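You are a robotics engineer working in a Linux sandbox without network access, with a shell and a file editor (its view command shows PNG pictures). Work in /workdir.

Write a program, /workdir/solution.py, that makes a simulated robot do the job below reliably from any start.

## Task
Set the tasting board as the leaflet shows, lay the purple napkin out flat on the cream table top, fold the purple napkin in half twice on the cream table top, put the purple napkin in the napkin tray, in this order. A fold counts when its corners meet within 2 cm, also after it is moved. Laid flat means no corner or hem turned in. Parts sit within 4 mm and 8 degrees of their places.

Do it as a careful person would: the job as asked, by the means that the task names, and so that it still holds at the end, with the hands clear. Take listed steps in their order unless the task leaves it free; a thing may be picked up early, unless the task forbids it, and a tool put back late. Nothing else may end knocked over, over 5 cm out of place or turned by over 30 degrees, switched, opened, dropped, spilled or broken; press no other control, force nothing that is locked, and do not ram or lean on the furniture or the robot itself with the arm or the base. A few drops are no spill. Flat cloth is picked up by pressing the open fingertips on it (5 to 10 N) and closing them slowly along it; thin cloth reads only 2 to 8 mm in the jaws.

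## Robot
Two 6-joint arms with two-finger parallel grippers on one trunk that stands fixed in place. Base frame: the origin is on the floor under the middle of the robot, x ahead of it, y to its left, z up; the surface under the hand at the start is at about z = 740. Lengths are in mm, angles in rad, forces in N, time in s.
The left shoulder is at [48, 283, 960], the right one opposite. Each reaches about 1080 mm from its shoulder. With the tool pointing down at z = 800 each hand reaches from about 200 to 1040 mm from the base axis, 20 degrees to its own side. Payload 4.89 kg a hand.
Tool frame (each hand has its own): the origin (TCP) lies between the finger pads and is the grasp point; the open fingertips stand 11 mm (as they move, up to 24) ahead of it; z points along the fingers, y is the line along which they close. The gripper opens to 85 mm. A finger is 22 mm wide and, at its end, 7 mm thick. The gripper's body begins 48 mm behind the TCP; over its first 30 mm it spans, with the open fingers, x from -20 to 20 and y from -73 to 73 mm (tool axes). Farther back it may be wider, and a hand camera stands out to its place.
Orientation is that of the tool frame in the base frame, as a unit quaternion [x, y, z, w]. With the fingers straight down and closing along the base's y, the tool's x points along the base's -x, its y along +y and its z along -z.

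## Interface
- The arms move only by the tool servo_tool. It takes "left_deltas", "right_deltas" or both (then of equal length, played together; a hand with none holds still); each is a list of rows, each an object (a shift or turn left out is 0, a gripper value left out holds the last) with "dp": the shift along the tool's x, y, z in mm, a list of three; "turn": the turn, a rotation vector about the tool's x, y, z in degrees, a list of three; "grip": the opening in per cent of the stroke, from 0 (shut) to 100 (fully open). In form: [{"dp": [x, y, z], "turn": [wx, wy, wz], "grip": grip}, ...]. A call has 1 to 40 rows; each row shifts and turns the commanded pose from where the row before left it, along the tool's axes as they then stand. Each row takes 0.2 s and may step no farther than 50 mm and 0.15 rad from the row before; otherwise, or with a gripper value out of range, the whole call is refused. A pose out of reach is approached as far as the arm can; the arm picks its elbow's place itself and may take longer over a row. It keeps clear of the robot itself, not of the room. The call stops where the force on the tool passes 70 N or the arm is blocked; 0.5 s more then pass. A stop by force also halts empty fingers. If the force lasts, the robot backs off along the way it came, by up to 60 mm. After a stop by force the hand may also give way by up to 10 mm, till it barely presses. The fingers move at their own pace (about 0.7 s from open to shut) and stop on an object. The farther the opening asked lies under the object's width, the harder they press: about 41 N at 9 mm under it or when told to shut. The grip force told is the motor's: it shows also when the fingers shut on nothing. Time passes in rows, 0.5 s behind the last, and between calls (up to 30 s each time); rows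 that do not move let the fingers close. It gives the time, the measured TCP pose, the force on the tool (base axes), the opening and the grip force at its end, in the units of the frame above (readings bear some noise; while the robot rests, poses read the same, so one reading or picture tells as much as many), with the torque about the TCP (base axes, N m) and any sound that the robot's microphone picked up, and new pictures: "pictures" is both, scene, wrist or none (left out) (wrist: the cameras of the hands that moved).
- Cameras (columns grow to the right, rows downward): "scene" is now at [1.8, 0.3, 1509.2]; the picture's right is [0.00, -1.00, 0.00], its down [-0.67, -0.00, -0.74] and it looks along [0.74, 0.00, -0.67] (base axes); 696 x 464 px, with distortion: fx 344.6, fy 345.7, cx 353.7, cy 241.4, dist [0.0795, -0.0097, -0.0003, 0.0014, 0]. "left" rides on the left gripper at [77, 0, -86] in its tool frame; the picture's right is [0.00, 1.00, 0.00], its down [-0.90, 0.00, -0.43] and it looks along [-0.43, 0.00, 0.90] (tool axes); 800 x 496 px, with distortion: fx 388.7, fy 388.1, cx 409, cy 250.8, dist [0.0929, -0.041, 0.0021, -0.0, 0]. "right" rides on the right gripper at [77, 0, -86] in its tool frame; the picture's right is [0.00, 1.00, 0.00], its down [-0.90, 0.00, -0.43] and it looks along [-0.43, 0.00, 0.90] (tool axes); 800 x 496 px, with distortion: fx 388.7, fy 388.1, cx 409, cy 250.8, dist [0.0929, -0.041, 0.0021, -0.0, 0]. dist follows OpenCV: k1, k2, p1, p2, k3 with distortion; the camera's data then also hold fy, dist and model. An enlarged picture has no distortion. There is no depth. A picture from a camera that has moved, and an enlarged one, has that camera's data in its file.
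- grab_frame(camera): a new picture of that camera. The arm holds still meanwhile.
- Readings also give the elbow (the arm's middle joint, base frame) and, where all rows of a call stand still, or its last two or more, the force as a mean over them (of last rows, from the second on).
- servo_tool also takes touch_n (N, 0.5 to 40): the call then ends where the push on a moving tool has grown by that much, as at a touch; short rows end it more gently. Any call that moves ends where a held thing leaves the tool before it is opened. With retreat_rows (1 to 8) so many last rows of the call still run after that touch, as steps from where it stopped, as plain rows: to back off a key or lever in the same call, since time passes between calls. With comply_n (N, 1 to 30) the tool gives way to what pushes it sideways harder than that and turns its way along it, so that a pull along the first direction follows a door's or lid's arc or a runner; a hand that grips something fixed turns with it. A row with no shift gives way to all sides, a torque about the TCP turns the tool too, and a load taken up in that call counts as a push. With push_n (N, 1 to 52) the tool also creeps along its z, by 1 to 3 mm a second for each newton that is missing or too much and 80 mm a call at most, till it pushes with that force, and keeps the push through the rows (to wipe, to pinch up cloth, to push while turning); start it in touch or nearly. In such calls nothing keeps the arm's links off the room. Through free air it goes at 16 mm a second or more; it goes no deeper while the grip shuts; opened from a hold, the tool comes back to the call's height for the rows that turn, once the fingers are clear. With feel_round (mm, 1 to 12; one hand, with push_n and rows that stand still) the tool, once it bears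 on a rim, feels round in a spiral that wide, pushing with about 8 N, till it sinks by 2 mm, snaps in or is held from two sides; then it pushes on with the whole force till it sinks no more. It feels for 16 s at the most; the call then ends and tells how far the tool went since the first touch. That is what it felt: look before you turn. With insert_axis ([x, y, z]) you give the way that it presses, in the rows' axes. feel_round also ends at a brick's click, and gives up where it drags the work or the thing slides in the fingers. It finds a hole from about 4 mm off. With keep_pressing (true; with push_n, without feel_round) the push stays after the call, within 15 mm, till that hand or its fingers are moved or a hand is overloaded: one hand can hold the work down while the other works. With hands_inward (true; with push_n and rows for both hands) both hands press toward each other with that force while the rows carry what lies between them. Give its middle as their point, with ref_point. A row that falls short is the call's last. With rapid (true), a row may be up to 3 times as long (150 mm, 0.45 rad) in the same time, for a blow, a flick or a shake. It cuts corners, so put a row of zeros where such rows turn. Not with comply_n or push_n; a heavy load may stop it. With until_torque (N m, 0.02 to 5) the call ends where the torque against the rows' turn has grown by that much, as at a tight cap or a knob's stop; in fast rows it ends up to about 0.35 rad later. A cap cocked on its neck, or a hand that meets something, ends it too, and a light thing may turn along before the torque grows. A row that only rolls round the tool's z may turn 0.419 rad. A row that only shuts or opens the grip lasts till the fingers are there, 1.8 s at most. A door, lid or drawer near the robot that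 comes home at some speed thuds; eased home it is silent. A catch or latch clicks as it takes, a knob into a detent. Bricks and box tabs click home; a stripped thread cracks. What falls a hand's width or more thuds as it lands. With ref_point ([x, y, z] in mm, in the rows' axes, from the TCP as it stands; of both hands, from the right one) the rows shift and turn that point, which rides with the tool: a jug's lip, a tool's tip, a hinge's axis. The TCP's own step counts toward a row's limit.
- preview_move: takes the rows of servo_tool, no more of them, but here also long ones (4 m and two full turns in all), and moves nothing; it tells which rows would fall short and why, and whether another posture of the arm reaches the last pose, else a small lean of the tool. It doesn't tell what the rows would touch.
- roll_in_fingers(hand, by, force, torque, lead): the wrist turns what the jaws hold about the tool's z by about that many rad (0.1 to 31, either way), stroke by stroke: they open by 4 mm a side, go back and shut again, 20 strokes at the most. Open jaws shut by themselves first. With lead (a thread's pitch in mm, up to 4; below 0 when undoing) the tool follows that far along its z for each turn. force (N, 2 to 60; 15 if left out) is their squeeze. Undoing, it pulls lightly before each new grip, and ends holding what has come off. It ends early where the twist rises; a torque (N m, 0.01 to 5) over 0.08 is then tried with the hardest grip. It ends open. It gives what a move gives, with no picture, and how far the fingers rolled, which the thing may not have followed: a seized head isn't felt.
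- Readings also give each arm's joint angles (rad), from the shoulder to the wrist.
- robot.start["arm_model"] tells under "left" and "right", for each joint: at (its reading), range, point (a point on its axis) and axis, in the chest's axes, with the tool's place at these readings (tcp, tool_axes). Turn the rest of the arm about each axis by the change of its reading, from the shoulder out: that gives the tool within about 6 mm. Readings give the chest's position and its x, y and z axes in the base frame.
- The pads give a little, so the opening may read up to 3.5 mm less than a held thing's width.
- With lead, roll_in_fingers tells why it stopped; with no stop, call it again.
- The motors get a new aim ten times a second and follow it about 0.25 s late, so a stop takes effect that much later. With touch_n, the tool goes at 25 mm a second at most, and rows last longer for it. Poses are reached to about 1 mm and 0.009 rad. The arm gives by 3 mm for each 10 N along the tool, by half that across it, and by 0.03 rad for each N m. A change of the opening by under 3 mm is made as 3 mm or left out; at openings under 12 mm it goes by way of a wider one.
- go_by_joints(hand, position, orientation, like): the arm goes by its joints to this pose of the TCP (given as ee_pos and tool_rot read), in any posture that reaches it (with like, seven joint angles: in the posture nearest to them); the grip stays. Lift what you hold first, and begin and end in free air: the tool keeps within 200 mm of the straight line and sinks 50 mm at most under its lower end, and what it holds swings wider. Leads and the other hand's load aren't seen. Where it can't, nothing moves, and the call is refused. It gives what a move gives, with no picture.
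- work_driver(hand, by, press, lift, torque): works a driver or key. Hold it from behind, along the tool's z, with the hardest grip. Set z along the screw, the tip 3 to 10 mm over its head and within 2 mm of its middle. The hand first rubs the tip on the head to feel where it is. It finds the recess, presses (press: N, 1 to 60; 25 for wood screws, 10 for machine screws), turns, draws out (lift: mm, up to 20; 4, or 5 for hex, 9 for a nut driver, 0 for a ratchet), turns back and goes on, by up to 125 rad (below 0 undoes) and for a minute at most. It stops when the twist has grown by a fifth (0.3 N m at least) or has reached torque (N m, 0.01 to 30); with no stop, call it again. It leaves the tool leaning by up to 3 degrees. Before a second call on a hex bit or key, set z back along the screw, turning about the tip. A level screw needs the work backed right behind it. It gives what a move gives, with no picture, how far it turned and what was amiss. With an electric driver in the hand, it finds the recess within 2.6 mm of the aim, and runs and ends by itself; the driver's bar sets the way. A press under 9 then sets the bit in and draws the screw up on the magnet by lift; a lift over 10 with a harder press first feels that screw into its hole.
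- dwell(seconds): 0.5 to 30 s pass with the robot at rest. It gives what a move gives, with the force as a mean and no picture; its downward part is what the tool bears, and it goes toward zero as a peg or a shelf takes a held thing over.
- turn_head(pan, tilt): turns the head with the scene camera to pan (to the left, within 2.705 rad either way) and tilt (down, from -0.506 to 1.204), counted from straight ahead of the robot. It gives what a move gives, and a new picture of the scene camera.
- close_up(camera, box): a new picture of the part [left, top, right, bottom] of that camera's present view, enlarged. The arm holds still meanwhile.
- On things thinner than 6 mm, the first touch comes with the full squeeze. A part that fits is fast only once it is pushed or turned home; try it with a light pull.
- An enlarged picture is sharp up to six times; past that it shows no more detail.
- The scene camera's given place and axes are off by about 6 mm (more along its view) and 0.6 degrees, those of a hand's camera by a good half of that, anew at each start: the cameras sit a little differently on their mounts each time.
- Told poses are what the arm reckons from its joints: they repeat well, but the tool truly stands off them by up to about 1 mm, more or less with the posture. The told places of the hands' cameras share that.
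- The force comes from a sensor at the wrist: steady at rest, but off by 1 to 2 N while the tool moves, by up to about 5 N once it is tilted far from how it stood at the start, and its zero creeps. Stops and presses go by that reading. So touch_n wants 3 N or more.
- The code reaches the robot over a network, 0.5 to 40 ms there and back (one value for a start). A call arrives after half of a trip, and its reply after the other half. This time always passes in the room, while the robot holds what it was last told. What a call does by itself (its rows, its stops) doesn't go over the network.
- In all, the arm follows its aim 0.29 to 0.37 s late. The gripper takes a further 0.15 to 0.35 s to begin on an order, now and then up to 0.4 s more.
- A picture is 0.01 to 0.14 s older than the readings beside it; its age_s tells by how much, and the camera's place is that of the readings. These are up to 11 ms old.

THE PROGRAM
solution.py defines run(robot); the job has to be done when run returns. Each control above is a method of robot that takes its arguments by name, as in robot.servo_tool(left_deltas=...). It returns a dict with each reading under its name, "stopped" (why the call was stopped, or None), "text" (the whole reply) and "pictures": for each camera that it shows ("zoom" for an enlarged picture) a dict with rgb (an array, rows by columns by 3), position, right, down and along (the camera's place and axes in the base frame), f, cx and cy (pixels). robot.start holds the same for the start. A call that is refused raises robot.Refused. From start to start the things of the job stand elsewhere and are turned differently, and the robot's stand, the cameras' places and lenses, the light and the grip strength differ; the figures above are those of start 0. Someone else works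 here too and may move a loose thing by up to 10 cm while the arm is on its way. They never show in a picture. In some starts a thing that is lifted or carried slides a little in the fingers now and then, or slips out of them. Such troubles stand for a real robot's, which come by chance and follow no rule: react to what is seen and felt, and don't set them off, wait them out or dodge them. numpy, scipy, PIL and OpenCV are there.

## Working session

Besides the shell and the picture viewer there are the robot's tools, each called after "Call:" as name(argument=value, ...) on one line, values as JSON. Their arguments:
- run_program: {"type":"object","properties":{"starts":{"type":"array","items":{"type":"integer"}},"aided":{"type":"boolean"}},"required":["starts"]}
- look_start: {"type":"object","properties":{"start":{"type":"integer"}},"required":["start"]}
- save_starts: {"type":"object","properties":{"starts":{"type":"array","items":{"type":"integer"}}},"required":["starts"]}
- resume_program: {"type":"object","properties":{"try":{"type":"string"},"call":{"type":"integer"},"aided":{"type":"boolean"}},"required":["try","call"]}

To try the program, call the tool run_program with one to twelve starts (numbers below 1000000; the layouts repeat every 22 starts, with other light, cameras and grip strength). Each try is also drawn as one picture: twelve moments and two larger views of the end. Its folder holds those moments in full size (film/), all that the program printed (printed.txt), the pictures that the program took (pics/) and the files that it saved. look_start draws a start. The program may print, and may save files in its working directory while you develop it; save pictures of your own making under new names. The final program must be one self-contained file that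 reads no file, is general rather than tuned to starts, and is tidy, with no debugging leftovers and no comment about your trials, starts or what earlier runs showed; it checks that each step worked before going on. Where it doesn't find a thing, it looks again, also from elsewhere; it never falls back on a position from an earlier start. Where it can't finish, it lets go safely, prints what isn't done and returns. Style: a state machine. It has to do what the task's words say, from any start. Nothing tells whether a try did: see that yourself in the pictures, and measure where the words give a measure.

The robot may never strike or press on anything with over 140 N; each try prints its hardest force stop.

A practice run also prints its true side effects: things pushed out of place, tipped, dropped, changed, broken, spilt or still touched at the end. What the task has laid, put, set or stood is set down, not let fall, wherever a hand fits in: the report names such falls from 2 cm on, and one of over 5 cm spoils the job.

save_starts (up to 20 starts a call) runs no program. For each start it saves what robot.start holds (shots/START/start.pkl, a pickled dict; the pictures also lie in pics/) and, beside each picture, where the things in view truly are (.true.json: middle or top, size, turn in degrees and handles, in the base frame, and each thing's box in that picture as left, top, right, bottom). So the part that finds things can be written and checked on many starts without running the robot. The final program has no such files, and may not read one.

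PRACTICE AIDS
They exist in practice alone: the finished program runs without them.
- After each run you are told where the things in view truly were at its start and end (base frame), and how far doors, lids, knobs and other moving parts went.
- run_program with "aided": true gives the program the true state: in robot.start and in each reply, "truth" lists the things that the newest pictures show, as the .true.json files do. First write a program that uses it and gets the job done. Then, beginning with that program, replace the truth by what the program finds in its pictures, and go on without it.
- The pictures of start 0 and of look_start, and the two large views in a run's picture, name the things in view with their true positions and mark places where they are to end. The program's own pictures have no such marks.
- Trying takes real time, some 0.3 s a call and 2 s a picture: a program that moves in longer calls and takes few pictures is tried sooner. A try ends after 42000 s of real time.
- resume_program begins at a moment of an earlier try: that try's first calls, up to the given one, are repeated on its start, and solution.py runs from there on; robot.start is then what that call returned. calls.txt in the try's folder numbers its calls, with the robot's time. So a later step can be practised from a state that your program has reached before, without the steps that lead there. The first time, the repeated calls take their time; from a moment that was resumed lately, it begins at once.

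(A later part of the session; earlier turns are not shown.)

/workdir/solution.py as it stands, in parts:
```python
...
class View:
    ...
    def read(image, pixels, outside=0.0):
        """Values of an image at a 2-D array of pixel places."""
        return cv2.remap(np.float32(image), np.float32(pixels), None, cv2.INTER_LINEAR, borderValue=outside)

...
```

```bash
cd /workdir; grep -A7 "STATE drag_board" runs/032_start331/log.txt | cut -c1-200; grep -E "^board |^STATE|^slide|^carry" runs/032_start331/log.txt | cut -c1-160; dev/build.sh; cp solution.py /tmp/final_candidate.py; cat src/b_see.py src/c_find.py | grep -v '#DBG'
```

```text
STATE drag_board
drag right Pose(tip=array([1082.5, -106. ,  761.3]), yaw=47.07154252744121, lean=array([43. , 13.2])) Pose(tip=array([1032.5, -106. ,  761.3]), yaw=47.07154252744121, lean=array([43. , 13.2]))
 #22 t100.3 w291 r[1067.6, -112.7, 801.7] F[-1.7, 0.4, -1.3] w0.0 g28 
 #23 t101.2 w295 r[1066.5, -110.9, 803.6] F[-1.0, 0.5, -1.3] w0.0 g28 
 #24 t102.9 w300 r[1066.1, -111.0, 778.8] F[0.8, 0.4, -0.4] w0.0 g28 touch_n 
 #25 t105.4 w312 r[1017.4, -112.1, 779.6] F[3.6, -0.6, 2.9] w0.0 g28 
STATE survey
 #26 t109.7 w327 r[559.7, -467.8, 1026.1] F[0.2, 0.7, -0.9] w0.0 g27 
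STATE survey
board Fit(pose=array([1063.8,  -72.1,  105.4]), support=np.float64(0.8629096722621903), count=np.int64(2502)) [1063.8  -72.1  105.4]
STATE read_leaflet
STATE next_on_board
STATE clear_place
STATE fetch_board
carry None 84.0 [1063.8  -72.1  105.4] [ 752. -494.   80.]
STATE slide_board
slide None
STATE drag_board
STATE survey
board Fit(pose=array([1022.5,  -76.2,   94.1]), support=np.float64(0.913626209977662), count=np.int64(2686)) [1022.5  -76.2   94.1]
STATE next_on_board
STATE clear_place
STATE fetch_board
carry None 84.0 [1022.5  -76.2   94.1] [ 752. -494.   80.]
STATE slide_board
slide (Hold(hand='right', web=-75.0, tilt=-30), array([1022.5,  -76.2,   94.1]), array([1002.5,  -96.2,   94.1]))
board Fit(pose=array([1024.6,  -74.9,   94.2,   -2.1]), support=np.float64(0.9032258064516129), count=np.int64(496)) [1022.6  -75.2   94.2]
board Fit(pose=array([1005.3,  -98.5,   93.8,   -1.9]), support=np.float64(0.964200477326969), count=np.int64(419)) [1004.4  -98.5   93.8]
STATE fetch_board
carry Hold(hand='right', web=0.0, tilt=-30) 84.0 [1004.4  -98.5   93.8] [ 752. -494.   80.]
board Fit(pose=array([1004.6,  -98.6,   93.7,   -1.1]), support=np.float64(0.9268774703557312), count=np.int64(506)) [1003.6  -98.7   93.7]
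board Fit(pose=array([ 752.5, -495.7,   80.2,   -0.9]), support=np.float64(0.9071146245059288), count=np.int64(506)) [ 752.1 -495.7   80.2]
STATE next_on_board
STATE stop
2162 solution.py


# ------------------------------------------------------------------ seeing

HUES = {"purple": (28, 75, 0.2), "blue": (100, 150, 0.35), "green": (-158, -108, 0.24),
        "yellow": (-97, -72, 0.45), "wood": (-68, -41, 0.25), "brown": (-46, 15, 0.1),
        "red": (-22, 8, 0.55)}            # hue from, hue to, least saturation
CELL = 4.0
GRID = np.stack(np.meshgrid(np.arange(500, 1200, CELL), np.arange(-860, 860, CELL), indexing="ij"), -1)
Fit = namedtuple("Fit", "pose support count")


class View:
    """A picture with its camera. Colours are taken relative to the cream table top."""

    def __init__(self, picture, shift=0.0):
        self.origin = np.array(picture["position"], float) + shift
        self.axes = np.array([picture["right"], picture["down"], picture["along"]], float)
        self.focal = np.array([picture["f"], picture.get("fy", picture["f"])], float)
        self.middle = np.array([picture["cx"], picture["cy"]], float)
        self.lens = np.array(picture.get("dist", np.zeros(5)), float)
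        raw = np.asarray(picture["rgb"], np.float32)
        self.rgb = cv2.GaussianBlur(raw / self.cream(raw), (0, 0), 0.7)
        red, green, blue = cv2.split(np.log(self.rgb + 0.02))
        self.hue = np.degrees(np.arctan2(blue - green, red - green))
        self.saturation = np.hypot(blue - green, red - green)
        self.light, self.peak = self.rgb.min(2), self.rgb.max(2)
        self.hidden = self.robot_parts()

    def robot_parts(self):
        """Mask of what is dark grey and reaches into the picture from its border."""
        grey = np.uint8((self.peak < 0.42) & (self.saturation < 0.24))
        _, labels = cv2.connectedComponents(cv2.morphologyEx(grey, cv2.MORPH_OPEN, np.ones((7, 7))))
        border = np.r_[labels[0], labels[-1], labels[:, 0], labels[:, -1]]
        parts = cv2.dilate(np.uint8(np.isin(labels, border[border > 0])), np.ones((9, 9)))
        return parts | cv2.dilate(parts, np.ones((31, 31))) & (self.saturation < 0.4) & (self.peak < 0.72) & (self.hue > 70)

    @staticmethod
    def cream(raw):
        pixels = raw[::3, ::3].reshape(-1, 3) + 1
        red, green, blue = pixels.T
        pale = pixels[(green > 90) & (abs(red / green - 1.1) < 0.14) & (abs(blue / green - 0.86) < 0.14)]
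        if len(pale) < 200:
            return np.float32([210, 195, 165])
        low, high = np.percentile(pale[:, 1], [40, 80])
        return np.median(pale[(pale[:, 1] >= low) & (pale[:, 1] <= high)], 0)

    def pixels(self, points):
        seen = (np.asarray(points, float) - self.origin) @ self.axes.T
        x, y = (np.clip(seen[..., i] / np.maximum(seen[..., 2], 1), -1.7, 1.7) for i in (0, 1))
        k1, k2, p1, p2, k3 = self.lens
        r2 = np.minimum(x * x + y * y, 3)
        gain = 1 + k1 * r2 + k2 * r2 ** 2 + k3 * r2 ** 3
        return self.middle + self.focal * np.stack([x * gain + 2 * p1 * x * y + p2 * (r2 + 2 * x * x),
                                                    y * gain + 2 * p2 * x * y + p1 * (r2 + 2 * y * y)], -1)

    def rays(self, pixels):
        bent = (np.asarray(pixels, float).reshape(-1, 1, 2) - self.middle) / self.focal
        return unit(raised(cv2.undistortPoints(bent, np.eye(3), self.lens).reshape(-1, 2), 1.0) @ self.axes)

    def points(self, pixels, z):
        """Where the rays through these pixels reach the height z."""
        rays = self.rays(pixels)
        return self.origin + rays * ((z - self.origin[2]) / rays[:, 2])[:, None]

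    @staticmethod
    def read(image, pixels, outside=0.0):
        """Values of an image at a 2-D array of pixel places."""
        return cv2.remap(np.float32(image), np.float32(pixels), None, cv2.INTER_LINEAR, borderValue=outside)

    def visible(self, pixels):
        return self.read(self.hidden, pixels, 1.0) < 0.01

    def hide(self, points):
        """Leave the outline of these 3-D points out of all later searches."""
        hull = cv2.convexHull(np.int32(self.pixels(points)))
        cv2.fillConvexPoly(self.hidden, hull, 1)
        cv2.polylines(self.hidden, [hull], True, 1, 7)

    def mask(self, name):
        if name == "cream":
            return (self.saturation < 0.17) & (self.light > 0.55)
        low, high, least = HUES[name]
        found = (self.hue > low) & (self.hue < high) & (self.saturation > least)
        if name == "red":
            return found & ((self.peak > 0.5) | (self.saturation > 1))
        if name == "blue":
            return found & (self.light < 0.5)
        return found & (self.peak < 0.62) if name == "brown" else found

    def shows(self, name, points, slack):
        """The share of these 3-D points that have the colour within so many mm of them."""
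        size = 2 * int(slack * self.focal[0] / length(points.mean(0) - self.origin)) + 1
        pixels = self.pixels(points)[None]
        visible = self.visible(pixels)
        return self.read(cv2.dilate(np.uint8(self.mask(name)), np.ones((size, size))), pixels)[visible].sum() / max(visible.sum(), 1)


def evidence(views, name, points, miss=-1):
    """For a 2-D array of 3-D points: 1 where the views show the colour, miss where not, 0 unseen."""
    votes = seen = 0.0
    for view in views:
        pixels = view.pixels(points)
        visible = view.visible(pixels)
        votes = votes + visible * (miss + (1 - miss) * view.read(view.mask(name), pixels))
        seen = seen + visible
    return np.float32(votes / np.maximum(seen, 1))


def best_match(chart, size, yaws, margin=16):
    """Score and pose of the rectangle that the chart's evidence fills best and exceeds least."""
    half = int(length(np.array(size)) / 2 + margin) // int(CELL) + 1
    cells = CELL * np.moveaxis(np.mgrid[-half:half + 1, -half:half + 1], 0, -1)
    matches = []
    for yaw in yaws:
        away = gap(cells, np.array([0, 0, yaw]), size)
        inside, around = away < 0, (away > 4) & (away < 4 + margin)
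        kernel = np.float32(inside / inside.sum() - 0.5 * around / around.sum())
        score = cv2.filter2D(chart, -1, kernel, borderType=cv2.BORDER_CONSTANT)
        matches.append((score.max(), np.r_[GRID.reshape(-1, 2)[score.argmax()], yaw]))
    return max(matches, key=lambda match: match[0])


def edge_offsets(view, points, tangents, span):
    """Search across an outline for the step from dark inside to light outside.

    Gives the outline's normals in the picture, the offsets of the steps in pixels, the pixels
    per mm, which points are in view and which of them have a step.
    """
    pixels = view.pixels(points)
    normals = unit(view.pixels(points + tangents) - pixels)[:, ::-1] * [1, -1]
    scale = view.focal[0] / np.maximum((points - view.origin) @ view.axes[2], 1)
    far = int(min(span * scale.max(), 40)) + 4
    steps = np.arange(-far, far + 0.1, 0.5)
    lines = pixels[:, None] + steps[:, None] * normals[:, None]
    profile = view.read(view.light, lines)
    rise = (profile[:, 4:] - profile[:, :-4]) * view.visible(lines[:, 2:-2])
    steps = steps[2:-2]
    near = np.exp(-0.5 * (steps / (span * scale[:, None] + 1)) ** 2)
    rows, best = np.arange(len(points)), np.clip((rise * near).argmax(1), 1, len(steps) - 2)
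    before, peak, after = (rise[rows, best + i] for i in (-1, 0, 1))
    offsets = steps[best] + np.clip(0.25 * (after - before) / np.maximum(2 * peak - before - after, 1e-6), -1, 1)
    visible = view.visible(pixels[None])[0]
    return normals, offsets, scale, visible, visible & (peak > 0.035)


def silhouette(view, shape, step):
    """Points and tangents along the edges that bound a convex 3-D shape in a view."""
    seen = (shape - view.origin) @ view.axes.T
    hull = shape[cv2.convexHull(np.float32(1000 * seen[:, :2] / np.maximum(seen[:, 2:], 1)),
                                returnPoints=False).ravel()]
    points, tangents = [], []
    for a, b in zip(hull, np.roll(hull, -1, 0)):
        count = int(length(b - a) / step) + 1
        points.append(a + (b - a) * (np.arange(count)[:, None] + 0.5) / count)
        tangents.append(np.tile(unit(b - a), (count, 1)))
    return np.vstack(points), np.vstack(tangents)


def fit(views, shapes, pose, spans=(12, 8, 4, 2, 1.5), free=(1, 1, 0, 1), step=4.0):
    """Move a thing, made of convex shapes darker than their surround, onto its edges in the views.

    free tells which of x, y, z and yaw may change; a change of z comes back as a fourth value.
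    """
    state, free = np.array([pose[0], pose[1], 0, pose[2]], float), np.array(free, bool)
    support = count = 0
    for span in spans:
        slopes, misses, count = [], [], 0
        for view in views:
            parts = [silhouette(view, placed(shape, state[[0, 1, 3]]) + [0, 0, state[2]], step) for shape in shapes]
            points, tangents = (np.vstack(part) for part in zip(*parts))
            normals, offsets, scale, visible, found = edge_offsets(view, points, tangents, span)
            swing = np.radians(1) * raised(turned(points[:, :2] - state[:2], 90), 0)
            moves = [view.pixels(points + move) - view.pixels(points) for move in (*np.eye(3), swing)]
            slopes.append(((np.stack(moves, 1) * normals[:, None]).sum(-1) / scale[:, None])[found])
            misses.append((offsets / scale)[found])
            count += visible.sum()
        slopes, misses, change = np.vstack(slopes)[:, free], np.concatenate(misses), np.zeros(free.sum())
        for tolerance in np.geomspace(span, span / 4, 6):
            weighted = slopes.T / (1 + ((misses - slopes @ change) / tolerance) ** 2) ** 2
            change = np.linalg.solve(weighted @ slopes + 0.3 * np.eye(len(change)), weighted @ misses)
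        state[free] += change
        support = (abs(misses - slopes @ change) < (1.2 if len(views) == 1 else 3.5)).sum() / max(count, 1)
    return Fit(state[[0, 1, 3, 2]] if free[2] else state[[0, 1, 3]], support, count)


# ------------------------------------------------------------------ finding the rigid things

BOARD_SHAPES = [prism(rectangle(BOARD_SIZE), TABLE, BOARD_TOP),
                *(raised(circle(22.5, (u, WELL_LINE)), BOARD_TOP) for u in SEATS),
                *(raised(rectangle(SLOT_SIZE, (u, SLOT_LINE)), BOARD_TOP) for u in SEATS)]
HOLDER_SHAPE = prism(rectangle(HOLDER_SIZE), TABLE, HOLDER_FLOOR)
TRAY_SHAPE = prism(rectangle(TRAY_SIZE), TABLE, TRAY_TOP)
Sign = namedtuple("Sign", "centre axes")                    # axes: along its width, out of a face, toward its top end
FINGERTIP = {"near": 9.8, "far": -10.7, "ahead": 8.9}      # the edges that the hand camera sees, in tool axes


def cup_rim(foot):
    return raised(circle(CUP_RADIUS), foot + CUP_HEIGHT)


def cup_shape(foot=TABLE):
    return np.vstack([raised(circle(19), foot), cup_rim(foot)])


def sign_shape(foot):
    return prism(rectangle(SIGN_SIZE), foot + 8, foot + SIGN_HEIGHT)


def mount_error(views, tool, rotation, opening):
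    """How far a hand camera sits off its told place, in tool axes, from where it sees the open fingers.

    tool and rotation are the tool's place and orientation at the last view.
    """
    light = cv2.resize(np.max([view.light for view in views], 0), None, fx=3, fy=3, interpolation=cv2.INTER_CUBIC)
    _, labels = cv2.connectedComponents(cv2.morphologyEx(np.uint8(light < 0.6), cv2.MORPH_OPEN, np.ones((9, 9))))
    fingers = np.uint8(np.isin(labels, labels[-1][labels[-1] > 0]))
    rows, columns = np.nonzero(cv2.morphologyEx(fingers, cv2.MORPH_GRADIENT, np.ones((3, 3))))
    rays = rotation.inv().apply(views[-1].rays((np.c_[columns, rows] - 1) / 3))
    rays = rays[rays[:, 0] > -1.02 * rays[:, 2]]
    slopes, sums = [], []
    for side in (1, -1):
        x, y, z = rays[side * rays[:, 1] > 0].T
        if len(x) < 200:
            return None
        top, tip, flank = (np.median(v[v < np.percentile(v, 0.5) + 0.005]) for v in (-x / z, side * y / z, -side * y / x))
        slopes += [[1, 0, top], [0, side, -tip], [flank, side, 0]]
        sums += [FINGERTIP["near"] + top * FINGERTIP["ahead"], opening / 2 - tip * FINGERTIP["ahead"],
                 opening / 2 + flank * FINGERTIP["far"]]
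    place = np.linalg.lstsq(np.array(slopes), np.array(sums), rcond=None)[0]
    error = place - rotation.inv().apply(views[-1].origin - tool)
    return error if abs(np.array(slopes) @ place - sums).max() < 1.0 and length(error) < 28 else None


def find_table(views):
    """Pose of the table top, with its long side across."""
    chart = evidence(views, "cream", raised(GRID, TABLE))
    xs, ys = GRID[:, 0, 0], GRID[0, :, 1]
    front = xs[np.argmax(np.cumsum(0.3 - chart[:50, abs(ys) < 400].mean(1)))] + CELL / 2
    band = chart[(xs > front + 8) & (xs < front + 300)].mean(0)
    half = int(TABLE_SIZE[1] / 2 / CELL)
    ends = np.r_[[-1] * 4, [1] * 4, np.zeros(2 * half - 7), [1] * 4, [-1] * 4]
    return np.array([front + TABLE_SIZE[0] / 2, ys[np.correlate(band, ends, "same").argmax()], 0])


def table_chart(views, name, z, table, miss=-1):
    return evidence(views, name, raised(GRID, z), miss) * (gap(GRID, table - [18, 0, 0], TABLE_SIZE) < -8)


def fit_board(views, pose, spans=(12, 8, 4, 2, 1.5)):
    """Pose of the board near the given one. A single view may misjudge its distance, so that is left free."""
    found = fit(views, BOARD_SHAPES, pose, spans)
    pose = found.pose
    if len(views) == 1:
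        found = fit(views, BOARD_SHAPES, pose, (4, 2, 1.5), (1, 1, 1, 1))
        sight = views[0].axes[2]
        pose = found.pose[:3] - np.r_[sight[:2] / sight[2] * found.pose[3], 0]
    return pose if found.support > 0.45 and found.count > 80 else None


def find_board(views, table, holder):
    chart = np.max([table_chart(views, name, BOARD_TOP - 8, table) for name in ("wood", *COLOURS)], 0)
    if holder is not None:
        chart[gap(GRID, holder, HOLDER_SIZE) < 0] *= 0.3
    score, pose = best_match(chart, BOARD_SIZE, range(0, 180, 4))
    if score < 0.4:
        return None
    pose = fit(views, BOARD_SHAPES[:1], pose).pose
    return fit_board(views, max((fit(views, BOARD_SHAPES, pose + [0, 0, turn], (4, 2)) for turn in (0, 180)),
                                key=lambda found: found.support).pose, (4, 2, 1.5))


def find_tray(views, table):
    score, pose = best_match(table_chart(views, "brown", TRAY_TOP - 8, table), TRAY_SIZE, range(0, 90, 4))
    return fit(views, [TRAY_SHAPE], pose).pose if score > 0.5 else None


def fit_holder(views, pose):
    found = fit(views, [HOLDER_SHAPE], pose)
    return found.pose if found.support > 0.35 and found.count > 30 else None


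def find_holder(views, table, board):
    chart = table_chart(views, "wood", HOLDER_FLOOR, table)
    for colour in COLOURS:
        chart[table_chart(views, colour, HOLDER_FLOOR, table) > -0.5] = 0
    if board is not None:
        chart[gap(GRID, board, BOARD_SIZE) < 14] = 0
    score, pose = best_match(chart, HOLDER_SIZE, range(-180, 0, 3))
    return fit_holder(views, pose) if score > 0.4 else None


def sign_score(views, colour, pose, foot, shifts):
    """How well the views show a sign standing at the pose, for each shift along its face."""
    u = np.arange(-30, 30.1, 2)
    places = placed(np.outer(np.add.outer(shifts, u), AHEAD), pose)
    chart = evidence(views, colour, np.stack([raised(places, foot + z) for z in (22, 28, 34, 57, 58.5)]))
    weights = np.where(abs(u) < 19, 1 / 19, np.where(abs(u) > 23, -0.5 / 8, 0))
    return np.minimum(*(part.mean(0).reshape(len(shifts), -1) @ weights for part in (chart[:3], chart[3:])))


def find_sign(views, colour, holder):
    """Pose of the sign of this colour as it stands in the holder, with the height of its foot as a fourth value."""
    shifts = np.arange(-110, 111, 2.0)
    score = sign_score(views, colour, holder, HOLDER_FLOOR, shifts)
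    if score.max() < 0.1:
        return None
    pose = np.r_[placed(shifts[score.argmax()] * AHEAD, holder), holder[2]]
    pose = fit(views, [sign_shape(HOLDER_FLOOR)], pose, (4, 2, 1.5), (1, 1, 0, 0), 2).pose
    return np.r_[placed(local(pose, holder) * AHEAD, holder), holder[2], HOLDER_FLOOR]


def find_patch(views, colour, table):
    """The place on the table that shows most of this colour, or None."""
    charts = [cv2.blur(table_chart(views, colour, TABLE + z, table, 0), (9, 9)) for z in (5, 25, 45)]
    chart = np.max(charts, 0)
    return GRID.reshape(-1, 2)[chart.argmax()] if chart.max() > 0.06 else None


def sign_paint():
    """Evenly spread points on a sign, but not on its labels, and the normal at each; the origin is its middle."""
    cells = 2.5 * (np.indices((16, 2, 24)).reshape(3, -1).T - [7.5, 0.5, 11.5])
    return np.moveaxis([(cell + 1.25 * normal, normal) for normal in np.vstack([np.eye(3), -np.eye(3)])
                        for cell in cells[cells @ normal == (cells @ normal).max()]
                        if not (normal[1] and abs(cell[0]) < 18 and 6 < cell[2] < 25)], 1, 0)


def fit_stray(views, colour, around):
    """The Sign, standing, lying or leaning, that covers the colour in the views best, or None."""
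    random, (paint, normals) = np.random.default_rng(0), sign_paint()
    images = []
    for view in views:
        painted = np.any([view.mask(name) for name in COLOURS], 0)
        images.append(cv2.GaussianBlur((view.mask(colour) - 1.0 * ~painted) * (view.hidden == 0), (0, 0), 1.5))

    def covers(centres, turns):
        """For each pose, the solid angle of its paint that meets the colour less that which does not, and the whole."""
        axes, met, whole = turns.inv().as_matrix(), 0, 0
        points = centres[:, None] + paint @ axes
        for view, image in zip(views, images):
            sight = (axes @ (view.origin - centres)[..., None])[..., 0]
            angles = np.maximum(sight @ normals.T - (paint * normals).sum(1), 0) / length(sight)[:, None] ** 3
            met, whole = met + (angles * view.read(image, view.pixels(points))).sum(1), whole + angles.sum(1)
        return met, whole

    centres = raised(around, TABLE + 35) + random.uniform(-1, 1, (300, 200, 3)) * (60, 60, 35)
    centres = centres[evidence(views, colour, centres) > 0.9]
    if len(centres) < 10:
        return None
    centres, turns = random.choice(centres, 1500), Rotation.from_quat(random.normal(size=(1500, 4)))
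    for spread in np.geomspace(7, 0.2, 30):
        parents = np.repeat(np.argsort(-covers(centres, turns)[0])[:30], 8)
        steps = spread * random.normal(size=(len(parents), 6)) * (np.arange(len(parents)) % 8 > 0)[:, None]
        steps[7::8, 4] += 30 * random.integers(1, 4, 30)
        centres, turns = centres[parents] + steps[:, :3], turns[parents] * Rotation.from_rotvec(3 * steps[:, 3:], degrees=True)
    met, whole = covers(centres, turns)
    best = met.argmax()
    return Sign(centres[best], turns[best].inv().as_matrix()) if met[best] > 0.3 * whole[best] else None


def way_to_slot(view, slot, foot):
    """The shift that takes a sign, whose foot hovers just over the board, over the slot beside it.

    Both are seen at their ends toward the camera: the slot by the seams that continue its sides.
    """
    frame = np.r_[slot[:2], nearest(slot[2], heading(view.origin - foot))]
    us, vs = np.arange(-4, 34, 0.1), np.arange(-16, 16, 0.1)
    patch = view.read(view.rgb, view.pixels(raised(placed(np.stack(np.meshgrid(us, vs, indexing="ij"), -1), frame), BOARD_TOP)))
    light = np.log(patch.mean(2) + 0.02)
    seams = gaussian_filter1d(light[us > 26].mean(0), 4, order=2)
    slot_v = vs[np.argmax(np.where(abs(vs) < 3.2, np.roll(seams, 35) + np.roll(seams, -35), -1))]
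    steps = gaussian_filter1d(light[:, abs(vs - slot_v) < 2].mean(1), 3, order=1)
    slot_u = us[np.argmax(np.where(abs(us - SLOT_SIZE[0] / 2) < 5, steps, -1))]

    chroma = patch / patch.sum(2, keepdims=True)
    beside = abs(vs - local(foot, frame)[1])
    wood, paint = (np.median(chroma[rows][:, beside < 1.5], (0, 1)) for rows in (us > 31, us < -1))
    painted = np.clip((chroma - wood) @ unit(paint - wood) / length(paint - wood), 0, 1)
    sign_u = us[0] + 0.1 * (painted[:, beside < 1.5].mean(1) > 0.5).sum()
    end = gaussian_filter1d(painted[abs(us - sign_u + 3.5) < 2.5].mean(0), 3, order=1)
    sign_v = vs[np.argmax(np.where(beside < 2.5, np.roll(end, 25) - np.roll(end, -25), -1))]
    seen = view.pixels(raised(placed((sign_u, sign_v), frame), BOARD_TOP))
    return placed((slot_u - (SLOT_SIZE[0] - SIGN_SIZE[0]) / 2, slot_v), frame) - view.points(seen, foot[2])[0, :2]


def fit_cup(views, place, foot=TABLE, spans=(8, 4, 2, 1.5)):
    found = fit(views, [cup_rim(foot)], np.r_[place, 0], spans, (1, 1, 0, 0))
    return found.pose[:2] if found.support > 0.3 and found.count > 10 else None


def find_cup(views, colour, table, taken=()):
    """Place of the cup of this colour, found by its rim; taken are the places of other cups."""
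    chart = table_chart(views, colour, TABLE + CUP_HEIGHT, table, 0)
    for place in taken:
        chart[length(GRID - place) < 28] = 0
    radius = CELL * length(np.moveaxis(np.mgrid[-10:11, -10:11], 0, -1))
    rim, around = abs(radius - CUP_RADIUS + 2) < 3, abs(radius - CUP_RADIUS - 10) < 4
    score = cv2.filter2D(chart, -1, np.float32(rim / rim.sum() - 0.5 * around / around.sum()))
    return fit_cup(views, GRID.reshape(-1, 2)[score.argmax()]) if score.max() > 0.15 else None


# ------------------------------------------------------------------ reading the leaflet

def find_plan(view):
    """Corners (clockwise from top left) of the leaflet's drawing of the board from above."""
    paper = cv2.morphologyEx(np.uint8(view.mask("cream")), cv2.MORPH_CLOSE, np.ones((2, 2)))
    ink = cv2.morphologyEx(1 - paper, cv2.MORPH_OPEN, np.ones((5, 5)))
    plans = []
    for contour in cv2.findContours(ink, cv2.RETR_LIST, cv2.CHAIN_APPROX_NONE)[0]:
        x, y, width, height = cv2.boundingRect(contour)
        area, inner = cv2.contourArea(contour), np.s_[y:y + height, x:x + width]
        if (width > 40 and 2.3 < width / height < 6 and area > 0.85 * np.prod(cv2.minAreaRect(contour)[1])
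                and view.mask("yellow")[inner].mean() > 0.01 and paper[inner].mean() < 0.35):
            points = contour[:, 0]
            plans.append((area, points[[np.argmax(points @ way) for way in ((-1, -1), (1, -1), (1, 1), (-1, 1))]]))
    return max(plans, key=lambda plan: plan[0])[1] if plans else None


def read_plan(view, corners):
    """The colours of the signs and of the cups, in the order of SEATS."""
    tints = [view.saturation * part for part in np.moveaxis(along(view.hue), -1, 0)]
    inks = along(np.array([np.mean(HUES[colour][:2]) for colour in COLOURS]))
    bar = np.stack(np.meshgrid(np.arange(-16, 17, 2), np.arange(-1.5, 2)), -1).reshape(-1, 2)
    ring = np.vstack([circle(radius) for radius in (21.5, 22.5, 23.5)])

    def order(patch, line, way):
        to_picture = cv2.getPerspectiveTransform(np.float32(way * rectangle(BOARD_SIZE)[[1, 0, 3, 2]]), np.float32(corners))
        pixels = cv2.perspectiveTransform(np.float32([patch + (seat, line) for seat in SEATS]), to_picture)
        fits = np.stack([view.read(tint, pixels).mean(1) for tint in tints], 1) @ inks.T
        second, best = sorted((fits[range(len(SEATS)), choice].sum(), choice) for choice in permutations(range(len(SEATS))))[-2:]
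        return best[0] - second[0], [COLOURS[i] for i in best[1]]

    way = max((1, -1), key=lambda way: order(bar, SLOT_LINE, way)[0])
    margins, orders = zip(order(bar, SLOT_LINE, way), order(ring, WELL_LINE, way))
    return orders if min(margins) > 0.1 else None
```

```bash
cd /workdir; grep -v '#DBG' src/c_look.py; echo ----; awk 'length>130 {print FILENAME": "FNR": "length}' solution.py; grep -nE "log\(|debug|print\(|open\(|truth" solution.py; python3 -m pyflakes solution.py 2>&1 | head
```

```text
# ------------------------------------------------------------------ seeing the napkin

class Sheet(namedtuple("Sheet", "corners lacks bulge")):
    """A four-sided outline. Its corners run far left, near left, near right, far right.

    lacks tells by how much the cloth falls short of each corner, bulge how far it strays from a side.
    """

    @property
    def lack(self):
        return self.lacks.max()

    @property
    def centre(self):
        return self.corners.mean(0)

    @property
    def near(self):
        return self.corners[1:3]

    @property
    def far(self):
        return self.corners[[0, 3]]

    @property
    def depths(self):
        return length(self.far - self.near)

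    @property
    def widths(self):
        return length(self.corners[[0, 1]] - self.corners[[3, 2]])

    def misfit(self, depth, width):
        return abs(np.r_[self.depths - depth, self.widths - width]).max()

    def folded_to(self, depth, width):
        """Tells whether the outline is that of a fold of this size whose corners meet."""
        shares = np.r_[self.depths / depth, self.widths / width]
        return shares.min() > 0.87 and shares.max() < 1.085 and self.lack < 25


def table_front(view, guess, y):
    """The x of the table's front edge beside this y, or None."""
    xs = guess + np.arange(-24, 24, 0.5)
    pixels = view.pixels(raised(np.stack(np.meshgrid(xs, y + np.arange(-300, 301, 5)), -1), TABLE))
    light = view.read(view.light, pixels, np.nan)
    rise = np.nan_to_num(light[:, 8:] - light[:, :-8])
    clear = (rise.max(1) > 0.15) & (light[:, -1] > 0.6) & (view.read(view.mask("purple"), pixels).max(1) == 0)
    if clear.sum() < 8:
        return None
    weights = np.maximum(rise[clear] - 0.6 * rise[clear].max(1)[:, None], 0)
    return np.median(weights @ xs[4:-4] / weights.sum(1))


def cloth_outline(view, around, z=TABLE + 2):
    """The outline of the purple cloth on the level z, anticlockwise in steps of 1 mm, or None."""
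    steps = np.arange(-330.0, 330.0)
    grid = np.stack(np.meshgrid(steps, steps, indexing="ij"), -1) + around[:2]
    tint = view.saturation * (along(view.hue) @ along(np.mean(HUES["purple"][:2])))
    purple = view.mask("purple")
    if purple.sum() < 300:
        return None
    inside = view.read(cv2.dilate(np.uint8(purple), np.ones((5, 5))) * tint, view.pixels(raised(grid, z)))
    inside = cv2.morphologyEx(np.uint8(inside > 0.4 * np.median(tint[purple])), cv2.MORPH_CLOSE, np.ones((3, 3)))
    contours = cv2.findContours(inside, cv2.RETR_EXTERNAL, cv2.CHAIN_APPROX_NONE)[0]
    cells = max(contours, key=cv2.contourArea, default=np.zeros((1, 1, 2), np.int32))[:, 0]
    if cv2.contourArea(cells) < 5000:
        return None
    outline = grid[cells[:, 1], cells[:, 0]]
    outline = np.mean([np.roll(outline, shift, 0) for shift in range(-2, 3)], 0)
    way = np.r_[0, np.cumsum(length(np.diff(outline, axis=0)))]
    outline = np.stack([np.interp(np.arange(0, way[-1]), way, part) for part in outline.T], 1)
    return outline if cv2.contourArea(np.float32(outline), oriented=True) > 0 else outline[::-1]


def far_edge(view, tip, side):
    """The x at which the cloth on the table ends ahead of a fingertip that rests on it, or None."""
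    xs, ys = tip[0] + np.arange(-15, 110, 0.5), tip[1] + side * np.arange(-70, 17, 1.5)
    pixels = view.pixels(raised(np.stack(np.meshgrid(xs, ys), -1), TABLE + 1))
    purple, visible = view.read(view.mask("purple"), pixels) > 0.5, view.visible(pixels)
    lasts = np.where(purple, np.arange(len(xs)), -1)[:, :-30].max(1)
    clear = (lasts > 0) & np.take_along_axis(visible, lasts[:, None] + np.arange(6, 30), 1).all(1)
    return np.percentile(xs[lasts[clear]], 65) if clear.sum() >= 3 else None


def in_full_view(view, outline, z):
    """Tells whether the view shows what lies all round the outline."""
    return len(outline) > 0 and view.visible(view.pixels(raised(outline[::4, None] + circle(6)[::6], z))).all()


def straight_part(points):
    """Middle, direction and greatest deviation of the line through points."""
    middle = points.mean(0)
    direction = np.linalg.svd(points - middle, full_matrices=False)[2][0]
    direction *= np.sign(direction @ (points[-1] - points[0]))
    return middle, direction, abs((points - middle) @ turned(direction, 90)).max()


def crossing(first, second):
    """Where two lines, each a point and a direction, meet."""
    steps = np.linalg.lstsq(np.c_[first[1], -second[1]], second[0] - first[0], rcond=None)[0]
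    return first[0] + steps[0] * first[1]


def four_sided(outline):
    yaw = wrap(cv2.minAreaRect(np.float32(outline))[2], 90)
    rings = [np.roll(outline, -np.argmax(outline @ diagonal), 0) for diagonal in along(yaw + np.arange(45, 360, 90))]
    corners = np.array([crossing(straight_part(ring[-85:-22]), straight_part(ring[22:85])) for ring in rings])
    corners = np.clip(corners, outline.min(0) - 100, outline.max(0) + 100)
    away = length(outline[:, None] - corners)
    strays = length(outline[::3, None] - traced(corners, 2)).min(1)
    return Sheet(corners, away.min(0), strays[away[::3].min(1) > 22].max(initial=0))


def near_hem(outline):
    """The stretch of the outline, from left to right, that looks most like a whole hem facing the robot."""
    bends, turns = (wrap(heading(np.roll(outline, -span, 0) - outline) - heading(outline - np.roll(outline, span, 0)))
                    for span in (12, 35))
    tips = np.flatnonzero((bends > 18) & (bends == np.max([np.roll(bends, i) for i in range(-10, 11)], 0)))
    options = [(-np.inf, np.roll(outline, 100 - outline[:, 0].argmin(), 0)[:200])]
    for first, last in permutations(tips, 2):
        steps = (first + np.arange((last - first) % len(outline) + 1)) % len(outline)
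        arc = outline[steps]
        if 90 < len(arc) < NAPKIN + 35 and length(arc[-1] - arc[0]) > 80:
            hull = np.int32(np.sort(cv2.convexHull(np.float32(arc), returnPoints=False).ravel()))
            hull = np.unique(np.r_[0, hull, len(arc) - 1])
            dent = max(((arc[a:b + 1] - arc[a]) @ turned(unit(arc[b] - arc[a]), 90)).max() for a, b in zip(hull, hull[1:]))
            options.append((min(len(arc), NAPKIN) + np.minimum(bends[[first, last]], 80).sum()
                            - 7 * max(dent - 7, 0) - 3.5 * max(turns[steps[55:-55]].max(initial=0) - 62, 0)
                            + 170 * unit(arc[0] - arc[-1])[1], arc))
    return max(options, key=lambda option: option[0])[1]


def inward(outline, tip):
    """The way from a tip of the outline into the cloth."""
    ring = np.roll(outline, -length(outline - tip).argmin(), 0)
    return turned(unit(ring[14] - ring[-14]), 90)
----
solution.py: 208: 133
solution.py: 1320: 132
solution.py: 1717: 131
solution.py: 1801: 133
solution.py: 1803: 135
solution.py: 1898: 133
solution.py: 2003: 131
solution.py: 2081: 141
solution.py: 2134: 134
136:        red, green, blue = cv2.split(np.log(self.rgb + 0.02))
481:    light = np.log(patch.mean(2) + 0.02)
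2159:        print("Stopped:", reason)
2162:    print("Not done: " + "; ".join(undone) if undone else "All done.")
python3.13: No module named pyflakes
```

```bash
cd /workdir; awk 'length>125 {print FNR": "$0}' solution.py; python3 - <<'E'
import ast,re,collections
s=open('/workdir/solution.py').read(); t=ast.parse(s)
words=collections.Counter(re.findall(r'[A-Za-z_]\w*',s))
for n in ast.walk(t):
    if isinstance(n,(ast.FunctionDef,ast.ClassDef)) and words[n.name]<2: print('unused def',n.name)
    if isinstance(n,ast.FunctionDef):
        st={x.id for x in ast.walk(n) if isinstance(x,ast.Name) and isinstance(x.ctx,ast.Store)}|{a.arg for a in n.args.args}
        ld={x.id for x in ast.walk(n) if isinstance(x,ast.Name) and isinstance(x.ctx,ast.Load)}
        if st-ld-{'_','self'}: print('unused local',n.name,st-ld-{'_','self'})
for n in t.body:
    if isinstance(n,ast.Assign):
        for x in ast.walk(n):
            if isinstance(x,ast.Name) and isinstance(x.ctx,ast.Store) and words[x.id]<2: print('unused const',x.id)
E
grep -nE "#" solution.py | grep -v -- "-----" | cut -c1-170
```

```text
208:         return self.read(cv2.dilate(np.uint8(self.mask(name)), np.ones((size, size))), pixels)[visible].sum() / max(visible.sum(), 1)
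467:         centres, turns = centres[parents] + steps[:, :3], turns[parents] * Rotation.from_rotvec(3 * steps[:, 3:], degrees=True)
480:     patch = view.read(view.rgb, view.pixels(raised(placed(np.stack(np.meshgrid(us, vs, indexing="ij"), -1), frame), BOARD_TOP)))
542:         second, best = sorted((fits[range(len(SEATS)), choice].sum(), choice) for choice in permutations(range(len(SEATS))))[-2:]
1017:     takes = sorted([*face_pinches(sign), *edge_pinches(sign)], key=lambda take: take[0] - min(take[1].room(take[2], felt), 6))
1079:             self.signs = found({colour: find_sign(views, colour, self.holder) for colour in wanted if colour not in self.strays})
1138:         cost = length(spots - near) - 12 * np.minimum(free, room) + 20 * np.maximum(length(spots - SHOULDERS["right"]) - 830, 0)
1320:         spot = scene.free_spots(scene.cups[colour], 66, scene.blocks(colour + " cup") + [Block(place, BOARD_SIZE, 0, BOARD_TOP)])[0]
1696:         hovers = {hand: path[0].at(z=path[0].tip[2] + 10 - TIP_AHEAD + fingers_ahead(opening)) for hand, path in paths.items()}
1717:             if self.arms.follow({hand: [pose.at(z=pose.tip[2] + up) for up in (12, 60)] for hand, pose in poses.items()}, step=20):
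1801:         shift = min(shifts, key=lambda shift: length(shift) + 50 * max(8 - room_beside(place, scene.holder + shift, HOLDER_SIZE), 0))
1803:         options.append((0.2 * abs(lane) + 0.3 * length(shift) + 40 * shift.any() + 50 * max(4 - room, 0) - min(room, 25), lane, shift))
1814:         if shift.any() and room_beside(work_place(scene.table[0] - TABLE_SIZE[0] / 2, scene.lane), scene.holder, HOLDER_SIZE) < 2:
1836:                 self.lead([within_reach("right", hand_pose(goal[:2], grip.tip[2], grip.yaw + turn, turned(grip.lean, turn)))], 12)
1898:             holds = {hand: (lead * AHEAD + turned(SIDE[hand] * 95 * LEFT, -turn / 2), -90 * SIDE[hand] - turn / 2) for hand in HANDS}
2003:             if not fingers.lead({hand: [fingers.pointing(hand, (scene.front + x, ys[hand]), TABLE + z, lean) for x, z, lean in way]
2078:             return hand_pose(scene.tray[:2] + turned((ahead, aside - offset), way), TRAY_FLOOR + z, way - 270, -lean * along(way))
2081:         lift = [fingers.pointing("left", start + x * AHEAD, TABLE + z, lean) for x, z, lean in ((25, 50, 55), (90, 160, 20), (100, 200, 10))]
2134:         self.hems_near, self.corner_side = False, 1     # of the folded napkin: do its hems face the robot, at which y end its corners
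21:SEATS = (-112.5, -37.5, 37.5, 112.5)      # along the board, from the left with its slots at the back
22:WELL_LINE, SLOT_LINE = -12.0, 33.4        # across the board
119:        "red": (-22, 8, 0.55)}            # hue from, hue to, least saturation
306:Sign = namedtuple("Sign", "centre axes")                    # axes: along its width, out of a face, toward its top end
307:FINGERTIP = {"near": 9.8, "far": -10.7, "ahead": 8.9}      # the edges that the hand camera sees, in tool axes
694:EMPTY = 0.3                               # shut fingers with nothing between them read less than this
695:FREE_HEIGHT = TABLE + 130                 # fingertips pass over everything at this height
885:WEBS = {0.0: 66, 75.0: 66, -75.0: 66, 141.0: 50, -141.0: 50}      # walls beside the wells: opening to take them
960:PINCH_PLAY = 11.0                         # the fingers come down so much wider than the sign
1036:    SURVEY = ((660, 470, 0), (780, 400, 0), (800, 170, 0), (670, 90, 0))      # x, y to the own side, yaw
1041:        self.front = self.lane = None             # x of the table's edge, y of the napkin's work place
1042:        self.cups, self.signs = {}, {}            # loose ones that stand, by colour
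1043:        self.strays = {}                          # rough places of signs that have left the holder
1044:        self.set_cups, self.set_signs = {}, {}    # colours on the board, by seat
1295:    # -- bringing the board to the front right, where the hand reaches it and the napkin has room
1405:    # -- what the right hand does with signs and cups
1407:    CUP_DIP, SIGN_DIP = 26.0, 42.0        # how far the fingertips reach down beside them
1685:    PUSH = 9.0                            # N
1686:    TIP_BACK = 3.0                        # the fingertips shut this far in front of the table's edge
1691:        self.splay = 0.0                  # turns hands that point ahead toward each other, which keeps the elbows apart
1890:    # -- moving the napkin over the table
1937:    # -- spreading
2010:    # -- folding
2034:                ends[:, 0] += np.minimum(drags, 0)      # what the scoop has drawn back has gone into the fingers
2057:    # -- into the tray
2134:        self.hems_near, self.corner_side = False, 1     # of the folded napkin: do its hems face the robot, at which y end its corners
```

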